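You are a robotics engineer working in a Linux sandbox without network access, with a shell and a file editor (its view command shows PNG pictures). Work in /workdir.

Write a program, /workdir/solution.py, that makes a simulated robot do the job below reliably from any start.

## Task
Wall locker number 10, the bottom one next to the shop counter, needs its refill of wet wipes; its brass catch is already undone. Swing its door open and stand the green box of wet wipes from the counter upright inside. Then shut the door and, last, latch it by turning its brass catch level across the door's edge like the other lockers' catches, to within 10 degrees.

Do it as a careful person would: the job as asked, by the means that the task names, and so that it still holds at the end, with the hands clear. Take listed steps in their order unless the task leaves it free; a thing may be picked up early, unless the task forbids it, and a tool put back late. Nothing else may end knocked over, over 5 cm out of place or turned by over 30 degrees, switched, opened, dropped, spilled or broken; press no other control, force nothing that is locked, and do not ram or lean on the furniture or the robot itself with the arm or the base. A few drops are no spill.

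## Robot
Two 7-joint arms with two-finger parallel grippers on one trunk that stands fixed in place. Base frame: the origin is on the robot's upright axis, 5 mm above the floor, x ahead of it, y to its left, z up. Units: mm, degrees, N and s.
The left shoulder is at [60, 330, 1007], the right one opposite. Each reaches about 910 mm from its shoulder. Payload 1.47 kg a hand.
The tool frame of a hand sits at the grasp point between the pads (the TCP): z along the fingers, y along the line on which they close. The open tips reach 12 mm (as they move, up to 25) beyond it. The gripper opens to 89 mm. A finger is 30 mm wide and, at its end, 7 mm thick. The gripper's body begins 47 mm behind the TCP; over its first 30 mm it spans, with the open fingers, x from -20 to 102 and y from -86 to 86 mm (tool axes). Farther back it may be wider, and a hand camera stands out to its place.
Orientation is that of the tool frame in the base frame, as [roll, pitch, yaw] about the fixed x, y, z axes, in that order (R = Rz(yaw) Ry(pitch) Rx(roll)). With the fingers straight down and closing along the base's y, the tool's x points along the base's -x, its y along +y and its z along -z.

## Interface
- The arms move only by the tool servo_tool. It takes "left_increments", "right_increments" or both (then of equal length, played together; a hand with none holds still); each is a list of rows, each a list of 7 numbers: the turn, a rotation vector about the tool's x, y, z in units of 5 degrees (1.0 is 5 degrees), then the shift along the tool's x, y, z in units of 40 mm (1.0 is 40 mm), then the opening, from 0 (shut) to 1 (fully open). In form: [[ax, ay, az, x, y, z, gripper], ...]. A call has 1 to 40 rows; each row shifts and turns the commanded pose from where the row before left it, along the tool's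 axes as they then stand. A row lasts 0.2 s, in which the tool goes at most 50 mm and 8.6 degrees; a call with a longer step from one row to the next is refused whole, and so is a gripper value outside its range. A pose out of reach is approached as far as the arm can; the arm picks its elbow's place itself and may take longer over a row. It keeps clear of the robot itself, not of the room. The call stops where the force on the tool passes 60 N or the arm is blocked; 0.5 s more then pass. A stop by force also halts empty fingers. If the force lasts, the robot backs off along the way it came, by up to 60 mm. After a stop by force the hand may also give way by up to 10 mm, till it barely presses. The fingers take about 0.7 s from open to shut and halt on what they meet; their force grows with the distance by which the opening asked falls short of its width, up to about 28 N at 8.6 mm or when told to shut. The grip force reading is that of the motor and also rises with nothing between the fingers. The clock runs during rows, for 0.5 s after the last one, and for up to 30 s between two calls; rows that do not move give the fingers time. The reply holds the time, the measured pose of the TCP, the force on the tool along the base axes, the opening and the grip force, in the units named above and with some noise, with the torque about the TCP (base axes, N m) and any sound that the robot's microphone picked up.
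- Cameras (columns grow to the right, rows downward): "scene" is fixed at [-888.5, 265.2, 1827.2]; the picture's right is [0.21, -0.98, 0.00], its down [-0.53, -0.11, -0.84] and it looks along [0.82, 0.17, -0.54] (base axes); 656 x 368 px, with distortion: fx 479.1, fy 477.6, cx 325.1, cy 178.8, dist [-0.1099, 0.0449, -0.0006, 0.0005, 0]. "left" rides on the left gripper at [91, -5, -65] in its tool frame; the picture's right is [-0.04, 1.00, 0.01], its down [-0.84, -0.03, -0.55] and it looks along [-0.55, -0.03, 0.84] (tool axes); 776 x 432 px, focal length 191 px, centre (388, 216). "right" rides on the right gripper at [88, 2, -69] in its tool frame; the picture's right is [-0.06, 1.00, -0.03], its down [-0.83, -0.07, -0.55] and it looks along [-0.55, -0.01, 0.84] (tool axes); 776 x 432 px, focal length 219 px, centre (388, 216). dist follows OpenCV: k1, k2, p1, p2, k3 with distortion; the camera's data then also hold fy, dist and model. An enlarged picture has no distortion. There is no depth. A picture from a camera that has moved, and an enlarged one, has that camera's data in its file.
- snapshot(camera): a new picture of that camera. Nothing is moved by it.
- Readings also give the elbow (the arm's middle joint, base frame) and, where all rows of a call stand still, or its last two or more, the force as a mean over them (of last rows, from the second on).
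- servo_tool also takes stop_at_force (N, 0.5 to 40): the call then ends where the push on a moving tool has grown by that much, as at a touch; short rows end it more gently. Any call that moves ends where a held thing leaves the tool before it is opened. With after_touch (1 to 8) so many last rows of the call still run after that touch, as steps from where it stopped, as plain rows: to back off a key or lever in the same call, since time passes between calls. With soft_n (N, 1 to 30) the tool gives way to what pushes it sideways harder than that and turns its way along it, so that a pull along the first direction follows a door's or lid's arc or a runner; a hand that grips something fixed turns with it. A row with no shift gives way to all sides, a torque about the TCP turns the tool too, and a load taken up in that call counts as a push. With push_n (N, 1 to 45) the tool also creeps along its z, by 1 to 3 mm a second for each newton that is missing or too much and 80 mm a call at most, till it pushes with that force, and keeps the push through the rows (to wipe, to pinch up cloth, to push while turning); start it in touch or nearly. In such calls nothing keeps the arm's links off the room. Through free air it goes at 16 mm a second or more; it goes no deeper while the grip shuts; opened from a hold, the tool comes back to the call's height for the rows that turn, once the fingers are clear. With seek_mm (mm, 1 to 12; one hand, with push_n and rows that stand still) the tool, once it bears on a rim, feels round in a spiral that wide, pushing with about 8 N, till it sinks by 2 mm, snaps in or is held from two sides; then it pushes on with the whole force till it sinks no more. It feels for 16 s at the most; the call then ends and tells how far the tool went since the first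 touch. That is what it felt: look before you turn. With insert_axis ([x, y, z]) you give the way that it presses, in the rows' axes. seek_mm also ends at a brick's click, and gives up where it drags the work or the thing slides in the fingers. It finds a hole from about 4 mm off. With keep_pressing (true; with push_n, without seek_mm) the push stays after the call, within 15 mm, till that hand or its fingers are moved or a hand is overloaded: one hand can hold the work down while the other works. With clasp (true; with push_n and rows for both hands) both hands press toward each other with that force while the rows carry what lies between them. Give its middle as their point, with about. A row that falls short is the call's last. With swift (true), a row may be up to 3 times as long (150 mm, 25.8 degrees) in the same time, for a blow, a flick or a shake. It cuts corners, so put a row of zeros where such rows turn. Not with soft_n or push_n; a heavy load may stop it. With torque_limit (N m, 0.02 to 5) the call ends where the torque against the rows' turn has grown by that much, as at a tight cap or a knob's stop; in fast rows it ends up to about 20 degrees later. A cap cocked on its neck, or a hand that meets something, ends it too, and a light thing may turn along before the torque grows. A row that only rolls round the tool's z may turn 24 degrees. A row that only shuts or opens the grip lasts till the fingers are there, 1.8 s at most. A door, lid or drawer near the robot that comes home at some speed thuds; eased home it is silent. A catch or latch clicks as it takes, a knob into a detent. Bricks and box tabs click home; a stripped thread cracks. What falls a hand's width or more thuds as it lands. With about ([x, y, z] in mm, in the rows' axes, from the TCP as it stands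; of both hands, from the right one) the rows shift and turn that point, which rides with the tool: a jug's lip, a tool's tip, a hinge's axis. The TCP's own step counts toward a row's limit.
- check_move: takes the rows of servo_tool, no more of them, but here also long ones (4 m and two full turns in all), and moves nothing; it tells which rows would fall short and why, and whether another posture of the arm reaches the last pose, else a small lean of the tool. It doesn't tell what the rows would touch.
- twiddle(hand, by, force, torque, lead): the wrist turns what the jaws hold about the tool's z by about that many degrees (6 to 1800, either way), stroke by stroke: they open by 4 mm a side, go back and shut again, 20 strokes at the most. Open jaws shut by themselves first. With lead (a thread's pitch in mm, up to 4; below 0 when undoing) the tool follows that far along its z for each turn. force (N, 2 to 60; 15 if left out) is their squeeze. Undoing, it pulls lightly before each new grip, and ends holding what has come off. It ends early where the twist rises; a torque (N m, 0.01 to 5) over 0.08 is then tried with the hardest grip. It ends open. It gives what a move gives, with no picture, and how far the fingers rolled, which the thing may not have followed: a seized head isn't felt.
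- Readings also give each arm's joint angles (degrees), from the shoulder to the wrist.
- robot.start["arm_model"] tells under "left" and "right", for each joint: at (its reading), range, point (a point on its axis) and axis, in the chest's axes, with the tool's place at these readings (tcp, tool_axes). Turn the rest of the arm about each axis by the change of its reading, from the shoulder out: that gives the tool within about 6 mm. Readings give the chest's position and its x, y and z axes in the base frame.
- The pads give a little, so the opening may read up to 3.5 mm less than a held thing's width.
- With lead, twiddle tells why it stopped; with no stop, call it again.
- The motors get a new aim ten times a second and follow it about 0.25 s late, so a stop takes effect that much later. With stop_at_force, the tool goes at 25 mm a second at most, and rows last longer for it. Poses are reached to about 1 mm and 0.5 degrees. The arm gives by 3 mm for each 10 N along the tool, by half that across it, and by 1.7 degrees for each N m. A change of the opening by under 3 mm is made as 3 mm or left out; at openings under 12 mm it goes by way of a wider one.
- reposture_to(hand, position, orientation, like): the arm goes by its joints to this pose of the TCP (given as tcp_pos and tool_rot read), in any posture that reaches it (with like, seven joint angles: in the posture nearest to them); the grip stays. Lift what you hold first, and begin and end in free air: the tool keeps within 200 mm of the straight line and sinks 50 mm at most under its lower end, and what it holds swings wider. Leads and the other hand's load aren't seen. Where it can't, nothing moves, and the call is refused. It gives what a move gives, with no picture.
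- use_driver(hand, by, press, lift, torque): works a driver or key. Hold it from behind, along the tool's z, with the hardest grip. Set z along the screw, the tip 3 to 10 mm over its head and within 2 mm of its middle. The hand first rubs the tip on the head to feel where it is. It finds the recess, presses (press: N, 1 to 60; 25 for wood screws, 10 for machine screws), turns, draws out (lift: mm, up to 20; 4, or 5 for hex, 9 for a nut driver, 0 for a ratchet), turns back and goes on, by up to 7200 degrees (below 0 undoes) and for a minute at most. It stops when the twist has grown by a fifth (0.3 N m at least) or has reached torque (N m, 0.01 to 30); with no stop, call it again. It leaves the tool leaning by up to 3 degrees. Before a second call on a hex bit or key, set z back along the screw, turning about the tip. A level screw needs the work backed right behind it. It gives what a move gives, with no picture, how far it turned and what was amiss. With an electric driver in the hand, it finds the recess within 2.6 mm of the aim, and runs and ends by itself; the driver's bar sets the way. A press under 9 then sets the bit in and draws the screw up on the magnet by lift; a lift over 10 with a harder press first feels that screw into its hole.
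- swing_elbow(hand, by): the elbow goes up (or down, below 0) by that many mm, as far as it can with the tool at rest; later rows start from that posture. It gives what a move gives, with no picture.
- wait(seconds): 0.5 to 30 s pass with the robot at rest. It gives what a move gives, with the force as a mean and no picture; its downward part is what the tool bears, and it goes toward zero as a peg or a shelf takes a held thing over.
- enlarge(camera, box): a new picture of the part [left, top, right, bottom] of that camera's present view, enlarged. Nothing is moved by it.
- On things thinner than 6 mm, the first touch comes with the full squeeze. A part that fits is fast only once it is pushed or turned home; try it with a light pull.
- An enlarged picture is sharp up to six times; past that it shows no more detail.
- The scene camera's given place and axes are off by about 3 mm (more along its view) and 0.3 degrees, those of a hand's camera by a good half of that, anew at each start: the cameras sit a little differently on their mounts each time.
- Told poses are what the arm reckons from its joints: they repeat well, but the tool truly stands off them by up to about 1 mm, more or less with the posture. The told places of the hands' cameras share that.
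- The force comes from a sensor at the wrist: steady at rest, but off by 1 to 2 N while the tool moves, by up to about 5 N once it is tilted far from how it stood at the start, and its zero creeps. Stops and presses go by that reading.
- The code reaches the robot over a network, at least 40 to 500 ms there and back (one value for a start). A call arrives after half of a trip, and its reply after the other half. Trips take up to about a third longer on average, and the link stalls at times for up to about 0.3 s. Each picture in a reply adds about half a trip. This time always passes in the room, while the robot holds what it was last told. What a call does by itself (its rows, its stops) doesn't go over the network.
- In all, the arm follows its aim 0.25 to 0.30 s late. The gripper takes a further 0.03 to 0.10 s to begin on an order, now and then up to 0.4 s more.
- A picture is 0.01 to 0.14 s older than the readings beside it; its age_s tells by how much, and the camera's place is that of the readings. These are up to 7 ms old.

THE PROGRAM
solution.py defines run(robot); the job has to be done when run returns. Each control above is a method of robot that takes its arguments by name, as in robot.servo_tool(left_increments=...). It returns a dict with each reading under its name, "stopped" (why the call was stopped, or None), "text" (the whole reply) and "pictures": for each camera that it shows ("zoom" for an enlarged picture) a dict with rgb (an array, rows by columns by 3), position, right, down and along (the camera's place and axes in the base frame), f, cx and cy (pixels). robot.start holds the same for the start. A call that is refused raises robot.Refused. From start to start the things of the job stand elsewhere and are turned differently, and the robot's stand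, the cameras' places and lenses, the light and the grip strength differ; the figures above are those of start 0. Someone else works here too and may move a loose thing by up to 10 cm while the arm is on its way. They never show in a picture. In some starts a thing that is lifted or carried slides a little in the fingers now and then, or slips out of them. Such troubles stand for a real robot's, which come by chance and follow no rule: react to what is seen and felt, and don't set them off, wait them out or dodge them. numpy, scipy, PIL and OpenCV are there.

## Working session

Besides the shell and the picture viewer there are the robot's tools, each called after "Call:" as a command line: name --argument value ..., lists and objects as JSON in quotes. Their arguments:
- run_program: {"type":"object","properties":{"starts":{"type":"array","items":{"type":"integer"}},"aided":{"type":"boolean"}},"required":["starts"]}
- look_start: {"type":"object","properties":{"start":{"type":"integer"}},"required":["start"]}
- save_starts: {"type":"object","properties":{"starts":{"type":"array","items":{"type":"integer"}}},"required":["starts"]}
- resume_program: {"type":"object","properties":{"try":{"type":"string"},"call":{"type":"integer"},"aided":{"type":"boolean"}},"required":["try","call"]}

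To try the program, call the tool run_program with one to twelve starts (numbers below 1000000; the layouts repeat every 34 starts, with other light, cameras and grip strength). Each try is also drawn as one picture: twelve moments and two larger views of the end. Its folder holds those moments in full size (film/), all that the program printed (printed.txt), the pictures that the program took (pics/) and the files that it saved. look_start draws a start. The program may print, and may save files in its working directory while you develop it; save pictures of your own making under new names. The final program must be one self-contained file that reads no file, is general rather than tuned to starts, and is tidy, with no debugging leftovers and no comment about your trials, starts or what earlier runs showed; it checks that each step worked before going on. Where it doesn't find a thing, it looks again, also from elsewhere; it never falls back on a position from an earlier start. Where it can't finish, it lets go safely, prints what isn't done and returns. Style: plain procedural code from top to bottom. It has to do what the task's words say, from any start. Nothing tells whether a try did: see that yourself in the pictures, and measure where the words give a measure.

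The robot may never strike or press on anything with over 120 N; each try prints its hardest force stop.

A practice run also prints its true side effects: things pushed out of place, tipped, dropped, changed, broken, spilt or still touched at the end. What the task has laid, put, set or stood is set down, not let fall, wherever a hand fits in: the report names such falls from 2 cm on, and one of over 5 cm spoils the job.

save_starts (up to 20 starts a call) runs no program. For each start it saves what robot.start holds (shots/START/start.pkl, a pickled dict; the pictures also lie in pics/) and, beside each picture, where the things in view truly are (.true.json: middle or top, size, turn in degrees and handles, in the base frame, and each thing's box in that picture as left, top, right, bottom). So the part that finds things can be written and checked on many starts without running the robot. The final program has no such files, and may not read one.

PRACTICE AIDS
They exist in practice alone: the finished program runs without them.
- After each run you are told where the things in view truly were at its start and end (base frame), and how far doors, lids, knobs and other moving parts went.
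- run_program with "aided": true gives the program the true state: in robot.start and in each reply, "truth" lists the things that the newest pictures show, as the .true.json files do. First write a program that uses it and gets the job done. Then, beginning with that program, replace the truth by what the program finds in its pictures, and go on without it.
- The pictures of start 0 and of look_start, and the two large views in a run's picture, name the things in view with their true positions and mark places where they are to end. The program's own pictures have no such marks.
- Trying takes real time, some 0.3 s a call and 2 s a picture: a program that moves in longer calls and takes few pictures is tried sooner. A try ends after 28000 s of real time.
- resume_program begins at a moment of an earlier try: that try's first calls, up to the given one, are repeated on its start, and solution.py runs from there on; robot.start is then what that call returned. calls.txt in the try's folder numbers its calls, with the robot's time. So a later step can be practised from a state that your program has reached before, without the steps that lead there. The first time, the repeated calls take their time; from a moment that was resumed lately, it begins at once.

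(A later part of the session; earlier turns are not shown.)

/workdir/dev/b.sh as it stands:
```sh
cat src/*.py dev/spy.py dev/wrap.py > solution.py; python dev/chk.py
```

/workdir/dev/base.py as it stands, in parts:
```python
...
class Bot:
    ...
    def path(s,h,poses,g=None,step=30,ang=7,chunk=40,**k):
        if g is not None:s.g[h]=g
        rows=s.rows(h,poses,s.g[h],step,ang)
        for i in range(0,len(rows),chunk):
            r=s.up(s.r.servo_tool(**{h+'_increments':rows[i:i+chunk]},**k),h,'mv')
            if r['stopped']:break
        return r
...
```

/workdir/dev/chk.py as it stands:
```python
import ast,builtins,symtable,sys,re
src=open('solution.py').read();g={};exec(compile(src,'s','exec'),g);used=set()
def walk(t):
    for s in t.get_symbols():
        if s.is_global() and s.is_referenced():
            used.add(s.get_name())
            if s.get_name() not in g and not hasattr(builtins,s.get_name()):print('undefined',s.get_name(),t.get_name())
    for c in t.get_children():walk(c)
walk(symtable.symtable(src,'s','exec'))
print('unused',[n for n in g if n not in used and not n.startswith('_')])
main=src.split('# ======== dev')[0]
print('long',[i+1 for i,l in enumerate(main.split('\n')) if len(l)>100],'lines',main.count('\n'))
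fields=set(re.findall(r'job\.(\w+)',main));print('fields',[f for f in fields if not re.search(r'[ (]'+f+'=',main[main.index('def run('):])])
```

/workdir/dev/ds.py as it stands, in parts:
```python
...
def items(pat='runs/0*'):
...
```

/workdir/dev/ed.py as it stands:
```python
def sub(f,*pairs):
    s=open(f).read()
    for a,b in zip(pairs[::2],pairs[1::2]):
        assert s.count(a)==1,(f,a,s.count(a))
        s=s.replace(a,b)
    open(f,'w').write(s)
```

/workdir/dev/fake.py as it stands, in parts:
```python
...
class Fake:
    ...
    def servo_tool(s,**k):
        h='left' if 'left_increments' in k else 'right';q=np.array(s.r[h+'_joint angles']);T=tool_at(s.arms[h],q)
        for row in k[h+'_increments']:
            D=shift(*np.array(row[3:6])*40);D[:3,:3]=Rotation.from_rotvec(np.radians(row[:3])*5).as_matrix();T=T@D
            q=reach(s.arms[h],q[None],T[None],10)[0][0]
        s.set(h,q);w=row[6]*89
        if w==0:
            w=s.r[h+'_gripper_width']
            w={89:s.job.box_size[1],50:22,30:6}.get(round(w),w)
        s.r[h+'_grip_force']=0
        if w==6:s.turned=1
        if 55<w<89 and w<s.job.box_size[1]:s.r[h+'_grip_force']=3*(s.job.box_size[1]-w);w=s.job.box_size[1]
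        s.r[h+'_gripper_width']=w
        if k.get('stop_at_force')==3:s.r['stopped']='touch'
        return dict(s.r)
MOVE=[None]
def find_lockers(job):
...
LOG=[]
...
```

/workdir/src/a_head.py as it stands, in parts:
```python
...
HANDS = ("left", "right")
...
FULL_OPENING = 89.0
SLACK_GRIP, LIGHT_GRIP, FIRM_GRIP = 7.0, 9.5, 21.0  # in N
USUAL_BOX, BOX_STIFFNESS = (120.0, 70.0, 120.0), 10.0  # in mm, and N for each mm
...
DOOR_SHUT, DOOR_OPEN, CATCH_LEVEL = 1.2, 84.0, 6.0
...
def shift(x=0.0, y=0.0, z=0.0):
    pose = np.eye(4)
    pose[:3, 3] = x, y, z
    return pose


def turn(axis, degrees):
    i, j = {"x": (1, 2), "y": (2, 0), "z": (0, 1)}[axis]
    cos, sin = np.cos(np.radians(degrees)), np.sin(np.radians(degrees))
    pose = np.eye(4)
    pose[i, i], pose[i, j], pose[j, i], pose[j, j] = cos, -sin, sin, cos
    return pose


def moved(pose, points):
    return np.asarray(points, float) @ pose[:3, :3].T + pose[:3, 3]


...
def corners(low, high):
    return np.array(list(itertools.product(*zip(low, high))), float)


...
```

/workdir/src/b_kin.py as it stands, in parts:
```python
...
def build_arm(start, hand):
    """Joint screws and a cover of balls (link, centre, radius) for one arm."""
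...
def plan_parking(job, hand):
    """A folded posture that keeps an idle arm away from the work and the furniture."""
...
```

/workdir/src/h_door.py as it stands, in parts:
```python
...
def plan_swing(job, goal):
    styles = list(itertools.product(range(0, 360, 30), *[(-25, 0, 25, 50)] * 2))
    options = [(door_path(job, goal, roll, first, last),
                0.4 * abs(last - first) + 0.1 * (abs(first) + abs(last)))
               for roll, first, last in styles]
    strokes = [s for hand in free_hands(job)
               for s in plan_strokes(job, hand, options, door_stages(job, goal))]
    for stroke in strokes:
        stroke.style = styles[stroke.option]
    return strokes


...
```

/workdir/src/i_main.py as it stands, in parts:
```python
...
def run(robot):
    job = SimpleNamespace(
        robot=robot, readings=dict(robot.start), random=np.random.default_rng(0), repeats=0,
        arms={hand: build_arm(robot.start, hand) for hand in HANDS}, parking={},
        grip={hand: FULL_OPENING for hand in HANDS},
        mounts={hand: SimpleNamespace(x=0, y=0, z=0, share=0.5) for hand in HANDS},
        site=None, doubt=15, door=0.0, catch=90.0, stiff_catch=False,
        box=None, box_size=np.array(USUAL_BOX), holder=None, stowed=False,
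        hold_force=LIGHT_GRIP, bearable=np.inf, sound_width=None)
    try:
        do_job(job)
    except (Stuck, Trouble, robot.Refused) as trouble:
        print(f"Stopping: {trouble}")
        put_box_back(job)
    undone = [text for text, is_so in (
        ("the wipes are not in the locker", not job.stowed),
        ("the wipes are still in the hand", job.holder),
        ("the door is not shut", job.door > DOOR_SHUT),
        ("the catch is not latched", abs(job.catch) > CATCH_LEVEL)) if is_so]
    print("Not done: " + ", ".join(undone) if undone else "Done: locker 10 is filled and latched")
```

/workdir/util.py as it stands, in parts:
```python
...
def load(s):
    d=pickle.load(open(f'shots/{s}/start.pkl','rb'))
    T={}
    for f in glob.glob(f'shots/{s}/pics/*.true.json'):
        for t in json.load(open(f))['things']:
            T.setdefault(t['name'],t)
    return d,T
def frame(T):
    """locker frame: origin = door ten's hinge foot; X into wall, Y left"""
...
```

View /workdir/runs/024_start122/film.png

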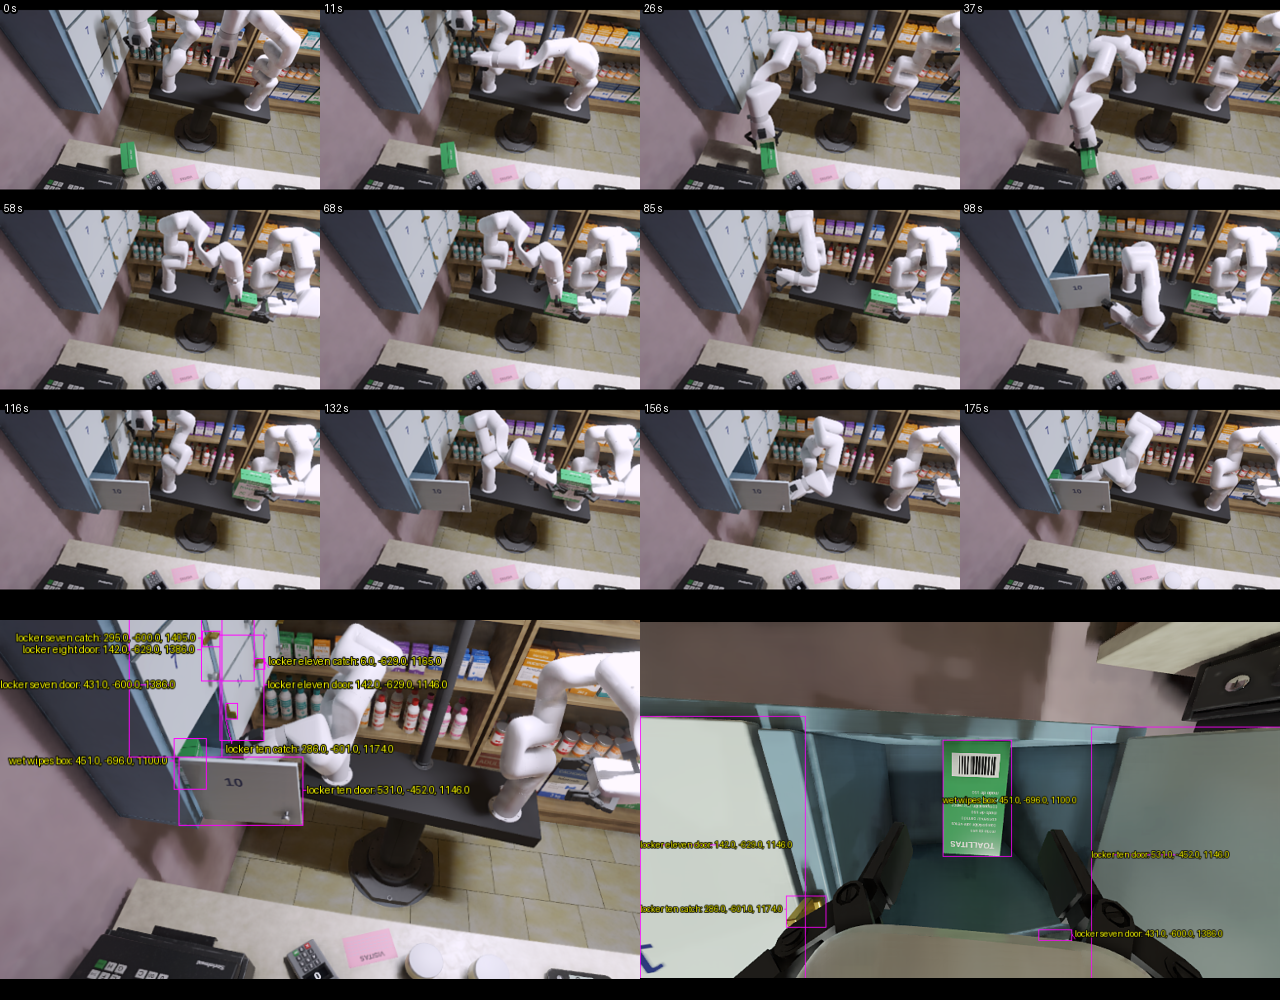

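```bash
cd /workdir && export OMP_NUM_THREADS=1 OPENBLAS_NUM_THREADS=1 && cat > dev/jb.py <<'EOF'
import sys,glob,pickle,time;sys.path[:0]=['/workdir','/workdir/dev']
exec(''.join(open(f).read() for f in sorted(glob.glob('/workdir/src/*.py'))))
np.set_printoptions(precision=1,suppress=True,linewidth=220)
def mkjob(start,readings=None,state=None):
    job=SimpleNamespace(robot=None,readings=dict(readings or start),random=np.random.default_rng(0),repeats=0,
        arms={h:build_arm(start,h) for h in HANDS},parking={},grip={h:FULL_OPENING for h in HANDS},site=None,doubt=0,door=0.,catch=90.,stiff_catch=False,
        box=None,box_size=np.array(USUAL_BOX),holder=None,stowed=False,hold_force=LIGHT_GRIP,bearable=np.inf,sound_width=None)
    for k,v in (state or {}).items():setattr(job,k,v)
    return job
def from_run(run,c):
    s=pickle.load(open(f'runs/{run}/c000.pkl','rb'));d=pickle.load(open(f'runs/{run}/{c}.pkl','rb'))
    job=mkjob(s,s,dict(site=d['state']['site']));job.doubt=15
    job.parking={h:plan_parking(job,h) for h in HANDS};job.doubt=0
    job.readings=d
    for k,v in d['state'].items():setattr(job,k,v)
    return job
EOF
cat > dev/y1.py <<'EOF'
exec(open('dev/jb.py').read())
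job=from_run('024_start122','c126')
print(job.door,job.holder,job.parking,np.linalg.inv(job.site)[:3,3])
for door in (84.7,84,82,78,72):
    job.door=door;t=time.time()
    s=sorted(plan_swing(job,0),key=lambda s:s.cost)
    print(door,len(s),[(x.hand,x.style,round(x.cost)) for x in s[:5]],time.time()-t)
job.door=0
for g in (84,80,76):
    s=sorted(plan_swing(job,g),key=lambda s:s.cost)
    print(g,len(s),[(x.hand,x.style,round(x.cost)) for x in s[:5]])
EOF
python dev/y1.py; cat dev/fk.sh; sed -n 60,100p dev/fake.py; cat util.py | head -30; nproc
```

```text
84.6887306456181 None {'left': array([   0. ,  -10. ,    0. ,   65. ,    0. ,  125. , -122.8]), 'right': array([-30. , -30. ,   0. ,  85. ,   0. , 125. , 142.4])} [ -634.3  -503.4 -1034.5]
84.7 0 [] 0.08315157890319824
84 5 [('right', (270, 50, 0), 75), ('right', (270, 50, -25), 87), ('right', (270, 50, -25), 88), ('right', (270, 50, -25), 88), ('right', (270, 50, 0), 90)] 0.09609222412109375
82 8 [('right', (270, 50, 0), 65), ('right', (270, 50, -25), 70), ('right', (270, 50, -25), 70), ('right', (270, 50, -25), 72), ('right', (270, 50, -25), 73)] 0.10279154777526855
78 25 [('right', (270, 50, -25), 61), ('right', (270, 50, -25), 62), ('right', (270, 50, -25), 62), ('right', (270, 50, -25), 63), ('right', (270, 50, 0), 63)] 0.16160154342651367
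72 47 [('right', (210, 50, 50), 56), ('right', (210, 50, 50), 56), ('right', (210, 50, 50), 58), ('right', (210, 50, 50), 58), ('right', (270, 50, -25), 61)] 0.23737144470214844
84 16 [('right', (270, 0, 50), 67), ('right', (270, 0, 50), 67), ('right', (270, 0, 50), 68), ('right', (270, -25, 50), 73), ('right', (270, -25, 50), 73)]
80 20 [('right', (270, -25, 50), 62), ('right', (270, -25, 50), 63), ('right', (270, -25, 50), 63), ('right', (270, 0, 50), 64), ('right', (270, 0, 50), 64)]
76 34 [('right', (270, -25, 50), 60), ('right', (270, -25, 50), 60), ('right', (270, -25, 50), 61), ('right', (270, -25, 50), 62), ('right', (270, 0, 50), 62)]
export OMP_NUM_THREADS=1; python dev/fake.py "range(0,17)" $1 > /tmp/a.txt 2>&1 & python dev/fake.py "range(17,34)" $1 >/tmp/b.txt 2>&1; wait; cat /tmp/a.txt /tmp/b.txt | sed 's/  */ /g' | cut -c1-260
_pt=plan_travel
def plan_travel(job,hand,goal,blocks,on_tool,**k):
    r=_pt(job,hand,goal,blocks,on_tool,**k)
    if r is None:
        E=np.array([joints_of(job,hand),goal]);o=joints_of(job,other(hand));import inspect
        m=f"\n   {inspect.stack()[3].function} {hand[0]} {E[0].round()} {E[1].round()} gaps {clearance(job,hand,E,blocks,on_tool,o)} noroom {clearance(job,hand,E,[],on_tool,o)} other {o.round()}\n"
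        if sum(chr(10) in x for x in LOG)<2:LOG.append(' '.join(m.replace('. ',' ').split(' ')))
    return r
if __name__=='__main__':
    import builtins;P=print
    print=lambda *a:LOG.append(' '.join(map(str,a)))
    if len(sys.argv)>2:MOVE[0]=np.random.default_rng(int(sys.argv[2]))
    for n in eval(sys.argv[1]):
        r=Fake(n);t=time.time();LOG.clear();run(r);P(n,*[k+('*%d'%c if c>1 else '') for k,g in itertools.groupby(LOG) for c in [len(list(g))]],f'hops {r.hops}+{r.sh} {time.time()-t:.0f}s',flush=True)
import pickle, json, glob, numpy as np
def load(s):
    d=pickle.load(open(f'shots/{s}/start.pkl','rb'))
    T={}
    for f in glob.glob(f'shots/{s}/pics/*.true.json'):
        for t in json.load(open(f))['things']:
            T.setdefault(t['name'],t)
    return d,T
def frame(T):
    """locker frame: origin = door ten's hinge foot; X into wall, Y left"""
    D=T['locker ten door']; o=np.array(D['pivot'])
    P=[];Q=[]
    off={'ten':(0,0),'eleven':(1,0),'twelve':(2,0),'seven':(0,1),'eight':(1,1),'nine':(2,1),'four':(0,2),'five':(1,2)}
    for n,(i,j) in off.items():
        t=T.get(f'locker {n} door')
        if t and abs(t['now'])<.2:
            for k,l in (('pivot',(0,0)),('centre',(5.7,-133.))):
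                P.append(t[k][:2]);Q.append((l[0],l[1]-290*i))
            P.append(t['handles'][0][:2]);Q.append((-20.7,-228.5-290*i))
        t=T.get(f'locker {n} catch')
        if t: P.append(t['pivot'][:2]);Q.append((-0.5,-277.2-290*i))
    P=np.array(P);Q=np.array(Q);p=P-P.mean(0);q=Q-Q.mean(0)
    a=np.arctan2((q[:,0]*p[:,1]-q[:,1]*p[:,0]).sum(),(p*q).sum())
    R=np.array([[np.cos(a),-np.sin(a),0],[np.sin(a),np.cos(a),0],[0,0,1]])
    o[:2]=P.mean(0)-R[:2,:2]@Q.mean(0)
    return o,R,np.degrees(a)
import cv2
def project(c,P):
    d=P-c['position'];z=d@c['along'];zz=np.where(z>1,z,1);x=d@c['right']/zz;y=d@c['down']/zz
    if c.get('dist') is not None:
1
```

```bash
cd /workdir && export OMP_NUM_THREADS=1 OPENBLAS_NUM_THREADS=1 && cat dev/ed.py && python - <<'EOF'
import sys;sys.path.insert(0,'dev')
from ed import sub
sub('src/h_door.py','*[(-25, 0, 25, 50)] * 2','*[(-25, 0, 25, 50, 70)] * 2')
EOF
python dev/y1.py; ls shots | tr '\n' ' '
```

```text
def sub(f,*pairs):
    s=open(f).read()
    for a,b in zip(pairs[::2],pairs[1::2]):
        assert s.count(a)==1,(f,a,s.count(a))
        s=s.replace(a,b)
    open(f,'w').write(s)
84.6887306456181 None {'left': array([   0. ,  -10. ,    0. ,   65. ,    0. ,  125. , -122.8]), 'right': array([-30. , -30. ,   0. ,  85. ,   0. , 125. , 142.4])} [ -634.3  -503.4 -1034.5]
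84.7 45 [('right', (210, 70, 50), 72), ('right', (270, 70, -25), 73), ('right', (270, 70, -25), 74), ('right', (270, 70, 0), 74), ('right', (270, 70, -25), 74)] 0.18150854110717773
84 44 [('right', (210, 70, 50), 67), ('right', (210, 70, 50), 70), ('right', (270, 70, -25), 72), ('right', (270, 70, -25), 73), ('right', (270, 70, -25), 73)] 0.19022870063781738
82 62 [('right', (270, 50, 0), 65), ('right', (270, 50, 0), 65), ('right', (210, 70, 50), 66), ('right', (210, 70, 50), 67), ('right', (270, 50, -25), 68)] 0.20090174674987793
78 78 [('right', (270, 50, -25), 61), ('right', (270, 50, 0), 63), ('right', (270, 50, 0), 63), ('right', (270, 50, 0), 63), ('right', (270, 50, 0), 64)] 0.2881298065185547
72 109 [('right', (210, 50, 50), 58), ('right', (270, 50, -25), 61), ('right', (270, 50, -25), 61), ('right', (270, 50, -25), 61), ('right', (210, 50, 50), 61)] 0.3694171905517578
84 48 [('right', (270, 0, 50), 66), ('right', (270, 0, 50), 67), ('right', (270, 0, 50), 68), ('right', (270, -25, 50), 68), ('right', (270, -25, 50), 73)]
80 76 [('right', (270, -25, 50), 62), ('right', (270, -25, 50), 63), ('right', (270, -25, 50), 63), ('right', (270, 0, 50), 63), ('right', (270, -25, 50), 64)]
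76 90 [('right', (270, -25, 50), 61), ('right', (270, -25, 50), 62), ('right', (270, -25, 50), 62), ('right', (270, -25, 50), 62), ('right', (270, 0, 50), 62)]
0 1 10 11 111 117 12 13 14 145 15 151 16 17 18 19 2 20 21 22 23 24 25 26 27 28 29 3 30 31 32 33 34 340015 34009 3409 3415 35 39 4 40 43 49 5 50 6 68 7 77 8 83 9 
```

```bash
cd /workdir && export OMP_NUM_THREADS=1 OPENBLAS_NUM_THREADS=1 && python - <<'EOF'
import sys;sys.path.insert(0,'dev')
from ed import sub
s=open('dev/fake.py').read()
a=s.index('MOVE=[None]');b=s.index('LOG=[]')
s=s[:a]+'''MOVE=[None];PERT=[np.eye(4)];AMP=float(sys.argv[3]) if len(sys.argv)>3 else 0
def find_lockers(job):
    o,R,a=util.frame(job.robot.T);job.robot.job=job;rng=MOVE[0]
    if rng:PERT[0]=shift(*rng.uniform(-AMP,AMP,2),rng.uniform(-10,10))@turn('z',rng.uniform(-AMP,AMP)/8);job.random=np.random.default_rng(rng.integers(1000))
    job.site=PERT[0]@shift(*o)@turn('z',a)
def find_box(job):
    B=job.robot.T['wet wipes box'];job.box=PERT[0]@shift(*B['centre'])@turn('z',B['yaw']);job.box_size=sz=np.array(B['size'])
    rng=MOVE[0]
    while rng and rng.random()<MOVEP:
        a=rng.uniform(0,6.28);m=shift(*rng.uniform(40,100)*np.array([np.cos(a),np.sin(a)]))@np.linalg.inv(job.site)@job.box@turn('z',rng.uniform(-15,15));c=moved(m,corners(-sz/2,sz/2))
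        if c[:,1].min()<115 or c[:,1].max()>(275 if c[:,0].max()>-215 else 360) or c[:,0].min()<-330: continue
        job.box=job.site@m;LOG.append(f'mv{m[:2,3].round()}');break
MOVEP=float(sys.argv[4]) if len(sys.argv)>4 else 0
def sight_box(job,hand):return True
def sight_locker(job,hand,*a):
    if getattr(job.robot,'turned',0):
        job.robot.turned=0
        if job.stiff_catch:job.catch=0
        else:job.stiff_catch=True
    job.doubt=0
    if job.door==DOOR_OPEN and MOVE[0]:job.door+=MOVE[0].uniform(-1,2)
    return {'lockers','door','catch'}
'''+s[b:]
s=s.replace("=3*(s.job.box_size[1]-w);w=s.job.box_size[1]","=4.5*(s.job.box_size[1]-w);w=s.job.box_size[1]-.7")
s=s.replace("    if len(sys.argv)>2:MOVE[0]=np.random.default_rng(int(sys.argv[2]))\n","").replace("        r=Fake(n);","        MOVE[0]=np.random.default_rng([int(sys.argv[2]),n]) if len(sys.argv)>2 else None\n        r=Fake(n);")
open('dev/fake.py','w').write(s)
EOF
time python dev/fake.py "range(34)" 1 0 2>&1 | sed 's/  */ /g; s/Done: locker 10 is filled and latched/OK/' | cut -c1-260
```

```text
0 from:r13 box:l9 sl0 HO20u knob:l47 HO30d box:l47 knob:l47 !travel !can_follow*2 catch:l67 !travel*4 catch:l87 from:r14 OK hops 72+81 6s
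1 from:r4 box:l8 sl0 HO20d knob:l35 box:r22 knob:l34 catch:l21 catch:l34 from:r8 OK hops 72+0 5s
2 from:r5 box:l25 sl0 HO20d knob:l34 HO20d box:l21 knob:l36 catch:r23 catch:r32 from:r8 OK hops 89+0 5s
3 from:r5 box:l9 sl0 HO20d knob:l34 HO20d box:l15 knob:l34 catch:l23 catch:l34 from:l4 OK hops 73+1 5s
4 from:r3 box:l21 sl0 HO20d knob:l45 box:r8 knob:l46 catch:l23 catch:l35 from:l9 OK hops 65+0 5s
5 from:r3 box:r27 sl0 knob:l48 box:r21 knob:l47 catch:l23 catch:l35 from:l7 OK hops 57+0 4s
6 from:r7 box:r28 sl0 HO20d knob:r54 HO20d box:r15 knob:r68 catch:r58 !can_follow catch:r71 from:l10 OK hops 67+18 6s
7 from:l9 box:l13 sl0 HO10u knob:l32 HO20d box:l18 knob:l33 catch:l23 catch:l35 from:l5 OK hops 70+0 6s
8 from:r3 box:r44 sl14 HO10u knob:r59 HO20d box:r11 knob:r62 !travel catch:r28 catch:r45 from:l9 OK hops 64+17 6s
9 from:r3 box:r77 sl-14 knob:l47 box:r12 knob:l47 catch:l24 catch:l36 from:l2 OK hops 53+0 4s
10 from:l7 box:r9 sl0 HO10u knob:r46 HO30d box:r18 knob:r56 !travel catch:r53 catch:r72 from:l14 OK hops 66+19 6s
11 from:r3 box:l11 sl0 HO30d knob:l48 box:r8 knob:l46 catch:l23 catch:l36 from:r5 OK hops 73+0 5s
12 from:r4 box:l51 sl14 HO20d knob:l46 box:r7 knob:l46 catch:l24 catch:l36 from:l2 OK hops 63+0 5s
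13 from:l6 box:l6 sl0 HO20u knob:l32 HO20d box:l18 knob:l33 catch:l22 catch:l34 from:l10 OK hops 59+0 4s
14 from:r4 box:l8 sl0 knob:r86 box:l23 knob:l45 catch:l23 catch:l34 from:r5 OK hops 65+0 4s
15 from:r5 box:l16 sl0 HO20d knob:l45 box:r8 knob:l46 catch:l23 catch:l35 from:r4 OK hops 73+0 5s
16 from:r3 box:r15 sl0 knob:l48 HO30u HO20d box:r13 knob:l47 catch:l26 catch:l36 from:l2 OK hops 64+0 5s
17 from:l7 box:l6 sl0 HO20d knob:l35 HO20d box:l19 knob:l32 catch:l21 catch:l35 from:l10 OK hops 59+0 5s
18 from:r3 box:l10 sl0 knob:r63 HO30d box:r9 knob:l30 catch:l20 catch:l34 from:r5 OK hops 70+0 4s
19 from:r4 box:l9 sl0 HO20d knob:l36 HO20d box:l17 knob:l33 catch:l23 catch:r37 from:r6 OK hops 86+0 5s
20 from:r5 box:r7 sl0 HO10u knob:r63 HO20d box:r12 knob:r62 !travel*2 catch:r32 catch:r42 from:l6 OK hops 59+24 5s
21 from:r4 box:l8 sl0 HO20d knob:l47 box:r8 knob:l43 catch:l23 catch:l34 from:l6 OK hops 60+0 4s
22 from:r4 box:l9 sl0 HO10u knob:l39 HO20d box:l13 knob:l35 catch:l21 catch:l33 from:l4 OK hops 76+0 6s
23 from:r7 box:l8 sl0 HO20u knob:l42 HO30d box:l20 knob:l36 catch:l25 catch:r40 from:r4 OK hops 81+0 5s
24 from:r7 box:r7 sl0 HO20u knob:r61 HO20d box:r12 knob:r60 catch:r30 catch:r38 from:r15 OK hops 56+0 4s
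25 from:r3 box:l7 sl0 knob:r67 HO20d box:r10 knob:l32 catch:l20 catch:l35 from:r5 OK hops 76+0 4s
26 from:r4 box:l13 sl0 HO20d knob:l45 box:r9 knob:l46 catch:l23 catch:l35 from:r5 OK hops 71+0 5s
27 from:r4 box:l14 sl0 HO20d knob:l49 box:r9 knob:l48 catch:r26 catch:r37 from:l4 OK hops 79+0 5s
28 from:r2 box:l21 sl0 knob:r81 HO20d box:r9 knob:l33 catch:l20 catch:l34 from:r5 OK hops 65+0 4s
29 from:r3 box:l9 sl0 HO10u knob:l33 HO20d box:l15 knob:l33 catch:l23 catch:l38 from:l8 OK hops 75+0 5s
30 from:r4 box:l12 sl0 HO20d knob:l34 box:r29 knob:l30 catch:l20 catch:l34 from:l5 OK hops 50+0 4s
31 from:r3 box:l14 sl0 knob:r59 HO20d box:r9 knob:l30 catch:l20 catch:l34 from:l7 OK hops 56+0 4s
32 from:r2 box:l16 sl0 HO30d knob:l37 box:r7 knob:l31 catch:l21 catch:l38 from:r6 OK hops 64+0 5s
33 from:l4 box:l15 sl0 HO30d knob:l47 box:r8 knob:l46 catch:l22 catch:l34 from:l5 OK hops 53+0 4s
real	2m42.397s
user	2m41.665s
sys	0m0.583s
```

```bash
cd /workdir && export OMP_NUM_THREADS=1 OPENBLAS_NUM_THREADS=1 && (python dev/fake.py "range(34)" 2 20 0.0; python dev/fake.py "range(34)" 3 0 0.97 ) > /tmp/f.txt 2>&1; grep -c Done /tmp/f.txt; grep -E 'Trying|Not done|Error|\*[3-9]|\*1[0-9]' /tmp/f.txt | sed 's/  */ /g; s/Done: locker 10 is filled and latched/OK/' | cut -c1-330
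```

```text
68
0 from:r10 box:l9 sl0 HO20u !can_follow*4 knob:l52 HO20d box:l40 knob:l47 !travel*3 catch:l66 !travel*10 catch:l84 from:r14 OK hops 77+166 8s
0 from:r9 box:l9 sl0 HO20u !can_follow !travel*8 knob:l49 HO30d box:l43 knob:l45 catch:l64 catch:l86 from:r11 OK hops 67+98 7s
6 from:l6 mv[-52. 194.] box:r21 sl0 HO10u knob:r65 HO30d box:r12 knob:r70 !can_follow*8 !travel !can_follow !travel*6 Trying again: found no clear way to the catch !travel*20 catch:r62 catch:r77 from:l13 OK hops 83+237 8s
```

```bash
cd /workdir && export OMP_NUM_THREADS=1 OPENBLAS_NUM_THREADS=1 && tail -12 runs/024_start125/log.txt | cut -c1-200; grep -h 'DOOR ' runs/02[34]*/log.txt | awk '{print $2,$4,$NF}' | tr '\n' ';'; sh dev/b.sh
```

```text
> travel right
  #181 repos r t272 dev 2 p[-133.4 -298.7  180.6] F[0.  0.4 0.2] T[ 5 -8 -7] w88.8/0.1 door=0.0 catch=-0.0
  #182 repos r t274 dev 6 p[-201.9 -305.8  254.5] F[0.2 0.3 0.5] T[ 3  0 -4] w88.8/0.0 door=0.0 catch=-0.0
> can_follow right
< line_up right 107  6
  #183 snapshot {'camera': 'right'}
  = FINGERS sh 0.74 sc 65 [-3.  -1.2  2.9] 
  = ALL_DOORS sh 0.56 sc 154 [-2.  -0.2 -1.3 -0. ] ERR [-0.7 -0.9 -1.9] 0.05
  = SHUT_DOOR sh 0.58 sc 55 [0.1 0.1 0.8 2.2] ERR -2.2
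  #184 enlarge {'camera': 'right', 'box': [363, 147, 449, 233]}
  = BRASS_CATCH sh 0.47 sc 43 [ 0.9  1.2 -1.1 -0.1] ERR -0.1
Done: locker 10 is filled and latched
SHUT_DOOR 0.88 0.7;SHUT_DOOR 0.86 0.0;SHUT_DOOR 0.00 -84.2;SWUNG_DOOR 0.66 0.2;SHUT_DOOR 0.47 -152.8;SWUNG_DOOR 0.85 0.1;SHUT_DOOR 0.88 -0.0;SHUT_DOOR 0.78 0.2;SHUT_DOOR 0.88 0.0;SHUT_DOOR 0.87 0.4;SHUT_DOOR 0.88 0.7;SHUT_DOOR 0.87 0.0;SHUT_DOOR 0.00 -84.8;SWUNG_DOOR 0.69 0.2;SHUT_DOOR 0.00 -84.8;SWUNG_DOOR 0.68 0.2;SHUT_DOOR 0.84 0.0;SHUT_DOOR 0.88 -0.1;SHUT_DOOR 0.88 0.0;SHUT_DOOR 0.89 0.5;SHUT_DOOR 0.90 0.3;SHUT_DOOR 0.78 0.1;SHUT_DOOR 0.00 -84.2;SWUNG_DOOR 0.70 -0.2;SHUT_DOOR 0.60 0.2;SHUT_DOOR 0.81 0.0;SHUT_DOOR 0.78 0.4;SHUT_DOOR 0.89 -0.0;SHUT_DOOR 0.78 -0.1;SHUT_DOOR 0.91 0.4;SHUT_DOOR 0.87 -0.2;SHUT_DOOR 0.02 -97.2;SWUNG_DOOR 0.85 -0.0;SHUT_DOOR 0.15 -68.0;SWUNG_DOOR 0.81 -0.1;SHUT_DOOR 0.92 0.2;SHUT_DOOR 0.79 0.3;SHUT_DOOR 0.89 -0.2;SHUT_DOOR 0.61 -0.7;SHUT_DOOR 0.89 0.2;SHUT_DOOR 0.79 0.1;SHUT_DOOR 0.42 -2.1;SWUNG_DOOR 0.67 0.1;SHUT_DOOR 0.00 -84.9;SWUNG_DOOR 0.72 0.1;SHUT_DOOR 0.88 0.0;SHUT_DOOR 0.76 0.3;SHUT_DOOR 0.89 0.1;SHUT_DOOR 0.87 0.3;SHUT_DOOR 0.88 0.7;SHUT_DOOR 0.86 0.1;SHUT_DOOR 0.00 -84.9;SWUNG_DOOR 0.66 0.4;SHUT_DOOR 0.00 -84.9;SWUNG_DOOR 0.77 0.4;SHUT_DOOR 0.87 0.1;SHUT_DOOR 0.79 0.3;SHUT_DOOR 0.88 -0.0;SHUT_DOOR 0.88 0.2;SHUT_DOOR 0.91 0.3;SHUT_DOOR 0.85 -0.1;SHUT_DOOR 0.00 -84.9;SWUNG_DOOR 0.75 -0.1;SHUT_DOOR 0.64 -0.0;SHUT_DOOR 0.92 0.1;SHUT_DOOR 0.81 0.1;SHUT_DOOR 0.88 -0.1;SHUT_DOOR 0.85 0.0;SHUT_DOOR 0.89 0.5;SHUT_DOOR 0.88 0.0;SHUT_DOOR 0.36 -118.5;SWUNG_DOOR 0.79 -0.1;SHUT_DOOR 0.60 0.3;SHUT_DOOR 0.92 0.1;SHUT_DOOR 0.83 0.2;SHUT_DOOR 0.81 0.2;SHUT_DOOR 0.80 0.5;SHUT_DOOR 0.90 0.0;SHUT_DOOR 0.88 0.4;SHUT_DOOR 0.85 0.6;SHUT_DOOR 0.86 0.0;SHUT_DOOR 0.00 -84.0;SWUNG_DOOR 0.79 0.3;SHUT_DOOR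 0.00 -84.0;SWUNG_DOOR 0.72 0.0;SHUT_DOOR 0.79 0.0;SHUT_DOOR 0.79 0.4;SHUT_DOOR 0.89 0.0;SHUT_DOOR 0.70 -0.4;SHUT_DOOR 0.88 0.3;SHUT_DOOR 0.91 0.2;SHUT_DOOR 0.53 -0.0;SHUT_DOOR 0.89 0.7;SHUT_DOOR 0.89 0.2;SHUT_DOOR 0.34 29.8;SWUNG_DOOR 0.81 0.2;SHUT_DOOR 0.00 -83.6;SWUNG_DOOR 0.77 0.1;SHUT_DOOR 0.86 0.1;SHUT_DOOR 0.78 0.4;SHUT_DOOR 0.88 0.2;SHUT_DOOR 0.89 0.0;SHUT_DOOR 0.89 0.0;SHUT_DOOR 0.87 0.7;SHUT_DOOR 0.86 -0.0;SHUT_DOOR 0.84 0.0;SHUT_DOOR 0.00 -84.9;SWUNG_DOOR 0.66 0.2;SHUT_DOOR 0.33 0.0;SWUNG_DOOR 0.79 -0.2;SHUT_DOOR 0.82 -0.1;SHUT_DOOR 0.80 0.5;SHUT_DOOR 0.88 -0.1;SHUT_DOOR 0.86 0.1;SHUT_DOOR 0.87 0.1;SHUT_DOOR 0.84 -0.0;SHUT_DOOR 0.00 -84.1;SWUNG_DOOR 0.85 0.3;SHUT_DOOR 0.43 0.3;SWUNG_DOOR 0.63 -0.5;SHUT_DOOR 0.81 0.2;SHUT_DOOR 0.83 0.2;SHUT_DOOR 0.89 0.1;SHUT_DOOR 0.58 -2.2;SHUT_DOOR 0.87 0.1;SHUT_DOOR 0.86 -0.0;SHUT_DOOR 0.48 -0.1;SWUNG_DOOR 0.73 0.1;SHUT_DOOR 0.46 -0.2;SWUNG_DOOR 0.73 0.0;SHUT_DOOR 0.83 0.0;SHUT_DOOR 0.85 0.3;SHUT_DOOR 0.68 0.0;SHUT_DOOR 0.88 0.5;undefined y top
undefined place top
unused []
long [] lines 1476
fields []
```

Call:
run_program --starts '[136,142,146,156,144,179]' --aided true

```text
start 136: the simulator could not run this start; take another

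start 142: the simulator could not run this start; take another

start 146: the simulator could not run this start; take another

start 156: the simulator could not run this start; take another

start 144: the simulator could not run this start; take another

start 179: the simulator could not run this start; take another
```

Call:
run_program --starts '[170]' --aided true

```text
start 170: the program ran to its end; ended at 325 s after 204 calls; force stops 0; side effects: none; picture: runs/026_start170/film.png
truly, at the start (base frame, mm): locker ten door middle [294.0, 670.0, 1141.0], turned to 0.0 degrees (shut 0.0, open 88.0); wet wipes box middle [-23.0, 852.0, 937.0], turned 70.0 degrees; locker ten catch middle [377.0, 551.0, 1170.0], turned to 90.0 degrees (shut 0.0, open 90.0); locker eight door middle [483.0, 449.0, 1381.0], turned to 0.0 degrees (shut 0.0, open 88.0); locker eleven door middle [483.0, 449.0, 1141.0], turned to 0.0 degrees (shut 0.0, open 88.0); locker seven catch middle [371.0, 558.0, 1401.0], turned to -0.0 degrees (shut 0.0, open 90.0); locker eight catch middle [560.0, 338.0, 1401.0], turned to -0.0 degrees (shut 0.0, open 90.0); locker eleven catch middle [560.0, 338.0, 1161.0], turned to -0.0 degrees (shut 0.0, open 90.0); coconut cologne bottle middle [599.0, -247.0, 1280.0], turned -137.0 degrees; coconut cologne bottle middle [549.0, -292.0, 1280.0], turned -123.0 degrees; locker seven door middle [294.0, 670.0, 1381.0], turned to 0.0 degrees (shut 0.0, open 88.0); strawberry cologne bottle middle [651.0, -202.0, 1280.0], turned -125.0 degrees; coconut cologne bottle middle [499.0, -337.0, 1280.0], turned -128.0 degrees; locker nine door middle [672.0, 229.0, 1381.0], turned to 0.0 degrees (shut 0.0, open 88.0); locker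 five door middle [483.0, 449.0, 1621.0], turned to 0.0 degrees (shut 0.0, open 88.0); locker twelve door middle [672.0, 229.0, 1141.0], turned to 0.0 degrees (shut 0.0, open 88.0)
truly, at the end (base frame, mm): locker ten door middle [294.0, 670.0, 1141.0], turned to 0.0 degrees (shut 0.0, open 88.0); locker ten catch middle [371.0, 558.0, 1161.0], turned to 0.0 degrees (shut 0.0, open 90.0); locker eight door middle [483.0, 449.0, 1381.0], turned to 0.0 degrees (shut 0.0, open 88.0); locker eleven door middle [483.0, 449.0, 1141.0], turned to 0.0 degrees (shut 0.0, open 88.0); locker eight catch middle [560.0, 338.0, 1401.0], turned to -0.0 degrees (shut 0.0, open 90.0); locker seven catch middle [371.0, 558.0, 1401.0], turned to -0.0 degrees (shut 0.0, open 90.0); locker eleven catch middle [560.0, 338.0, 1161.0], turned to -0.0 degrees (shut 0.0, open 90.0); locker seven door middle [294.0, 670.0, 1381.0], turned to 0.0 degrees (shut 0.0, open 88.0); locker five door middle [483.0, 449.0, 1621.0], turned to 0.0 degrees (shut 0.0, open 88.0); locker nine door middle [672.0, 229.0, 1381.0], turned to 0.0 degrees (shut 0.0, open 88.0); locker four catch middle [371.0, 558.0, 1641.0], turned to -0.0 degrees (shut 0.0, open 90.0); locker twelve door middle [672.0, 229.0, 1141.0], turned to 0.0 degrees (shut 0.0, open 88.0)
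truly, parts that move: locker ten door turns from 0 (shut) to 88 (open) degrees: 0 at the start, 0 to 84 on the way, 0 at the end; locker ten catch turns from 0 (shut) to 90 (open) degrees: 90 at the start, -0 to 90 on the way, 0 at the end; locker eight door turns from 0 (shut) to 88 (open) degrees: 0 at the start, 0 to 0 on the way, 0 at the end; locker eleven door turns from 0 (shut) to 88 (open) degrees: 0 at the start, 0 to 0 on the way, 0 at the end; locker seven catch turns from 0 (shut) to 90 (open) degrees: -0 at the start, -0 to -0 on the way, -0 at the end; locker eight catch turns from 0 (shut) to 90 (open) degrees: -0 at the start, -0 to -0 on the way, -0 at the end; locker eleven catch turns from 0 (shut) to 90 (open) degrees: -0 at the start, -0 to -0 on the way, -0 at the end; locker seven door turns from 0 (shut) to 88 (open) degrees: 0 at the start, 0 to 0 on the way, 0 at the end
> pick_up_box | > hand_over | > hand_over | < travel FALSE | > turn_catch | Done: locker 10 is filled and latched
```

```bash
cd /workdir; ls runs | tail -8; df -h /workdir /tmp | cat; du -sh runs; free -m
```

```text
024_start126
025_start136
025_start142
025_start144
025_start146
025_start156
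025_start179
026_start170
Filesystem      Size  Used Avail Use% Mounted on
/dev/vda        252G  3.6G   78G   5% /
/dev/vda        252G  3.6G   78G   5% /
1.9G	runs
               total        used        free      shared  buff/cache   available
Mem:            3984         329        3694          13         169        3655
Swap:              0           0           0
```

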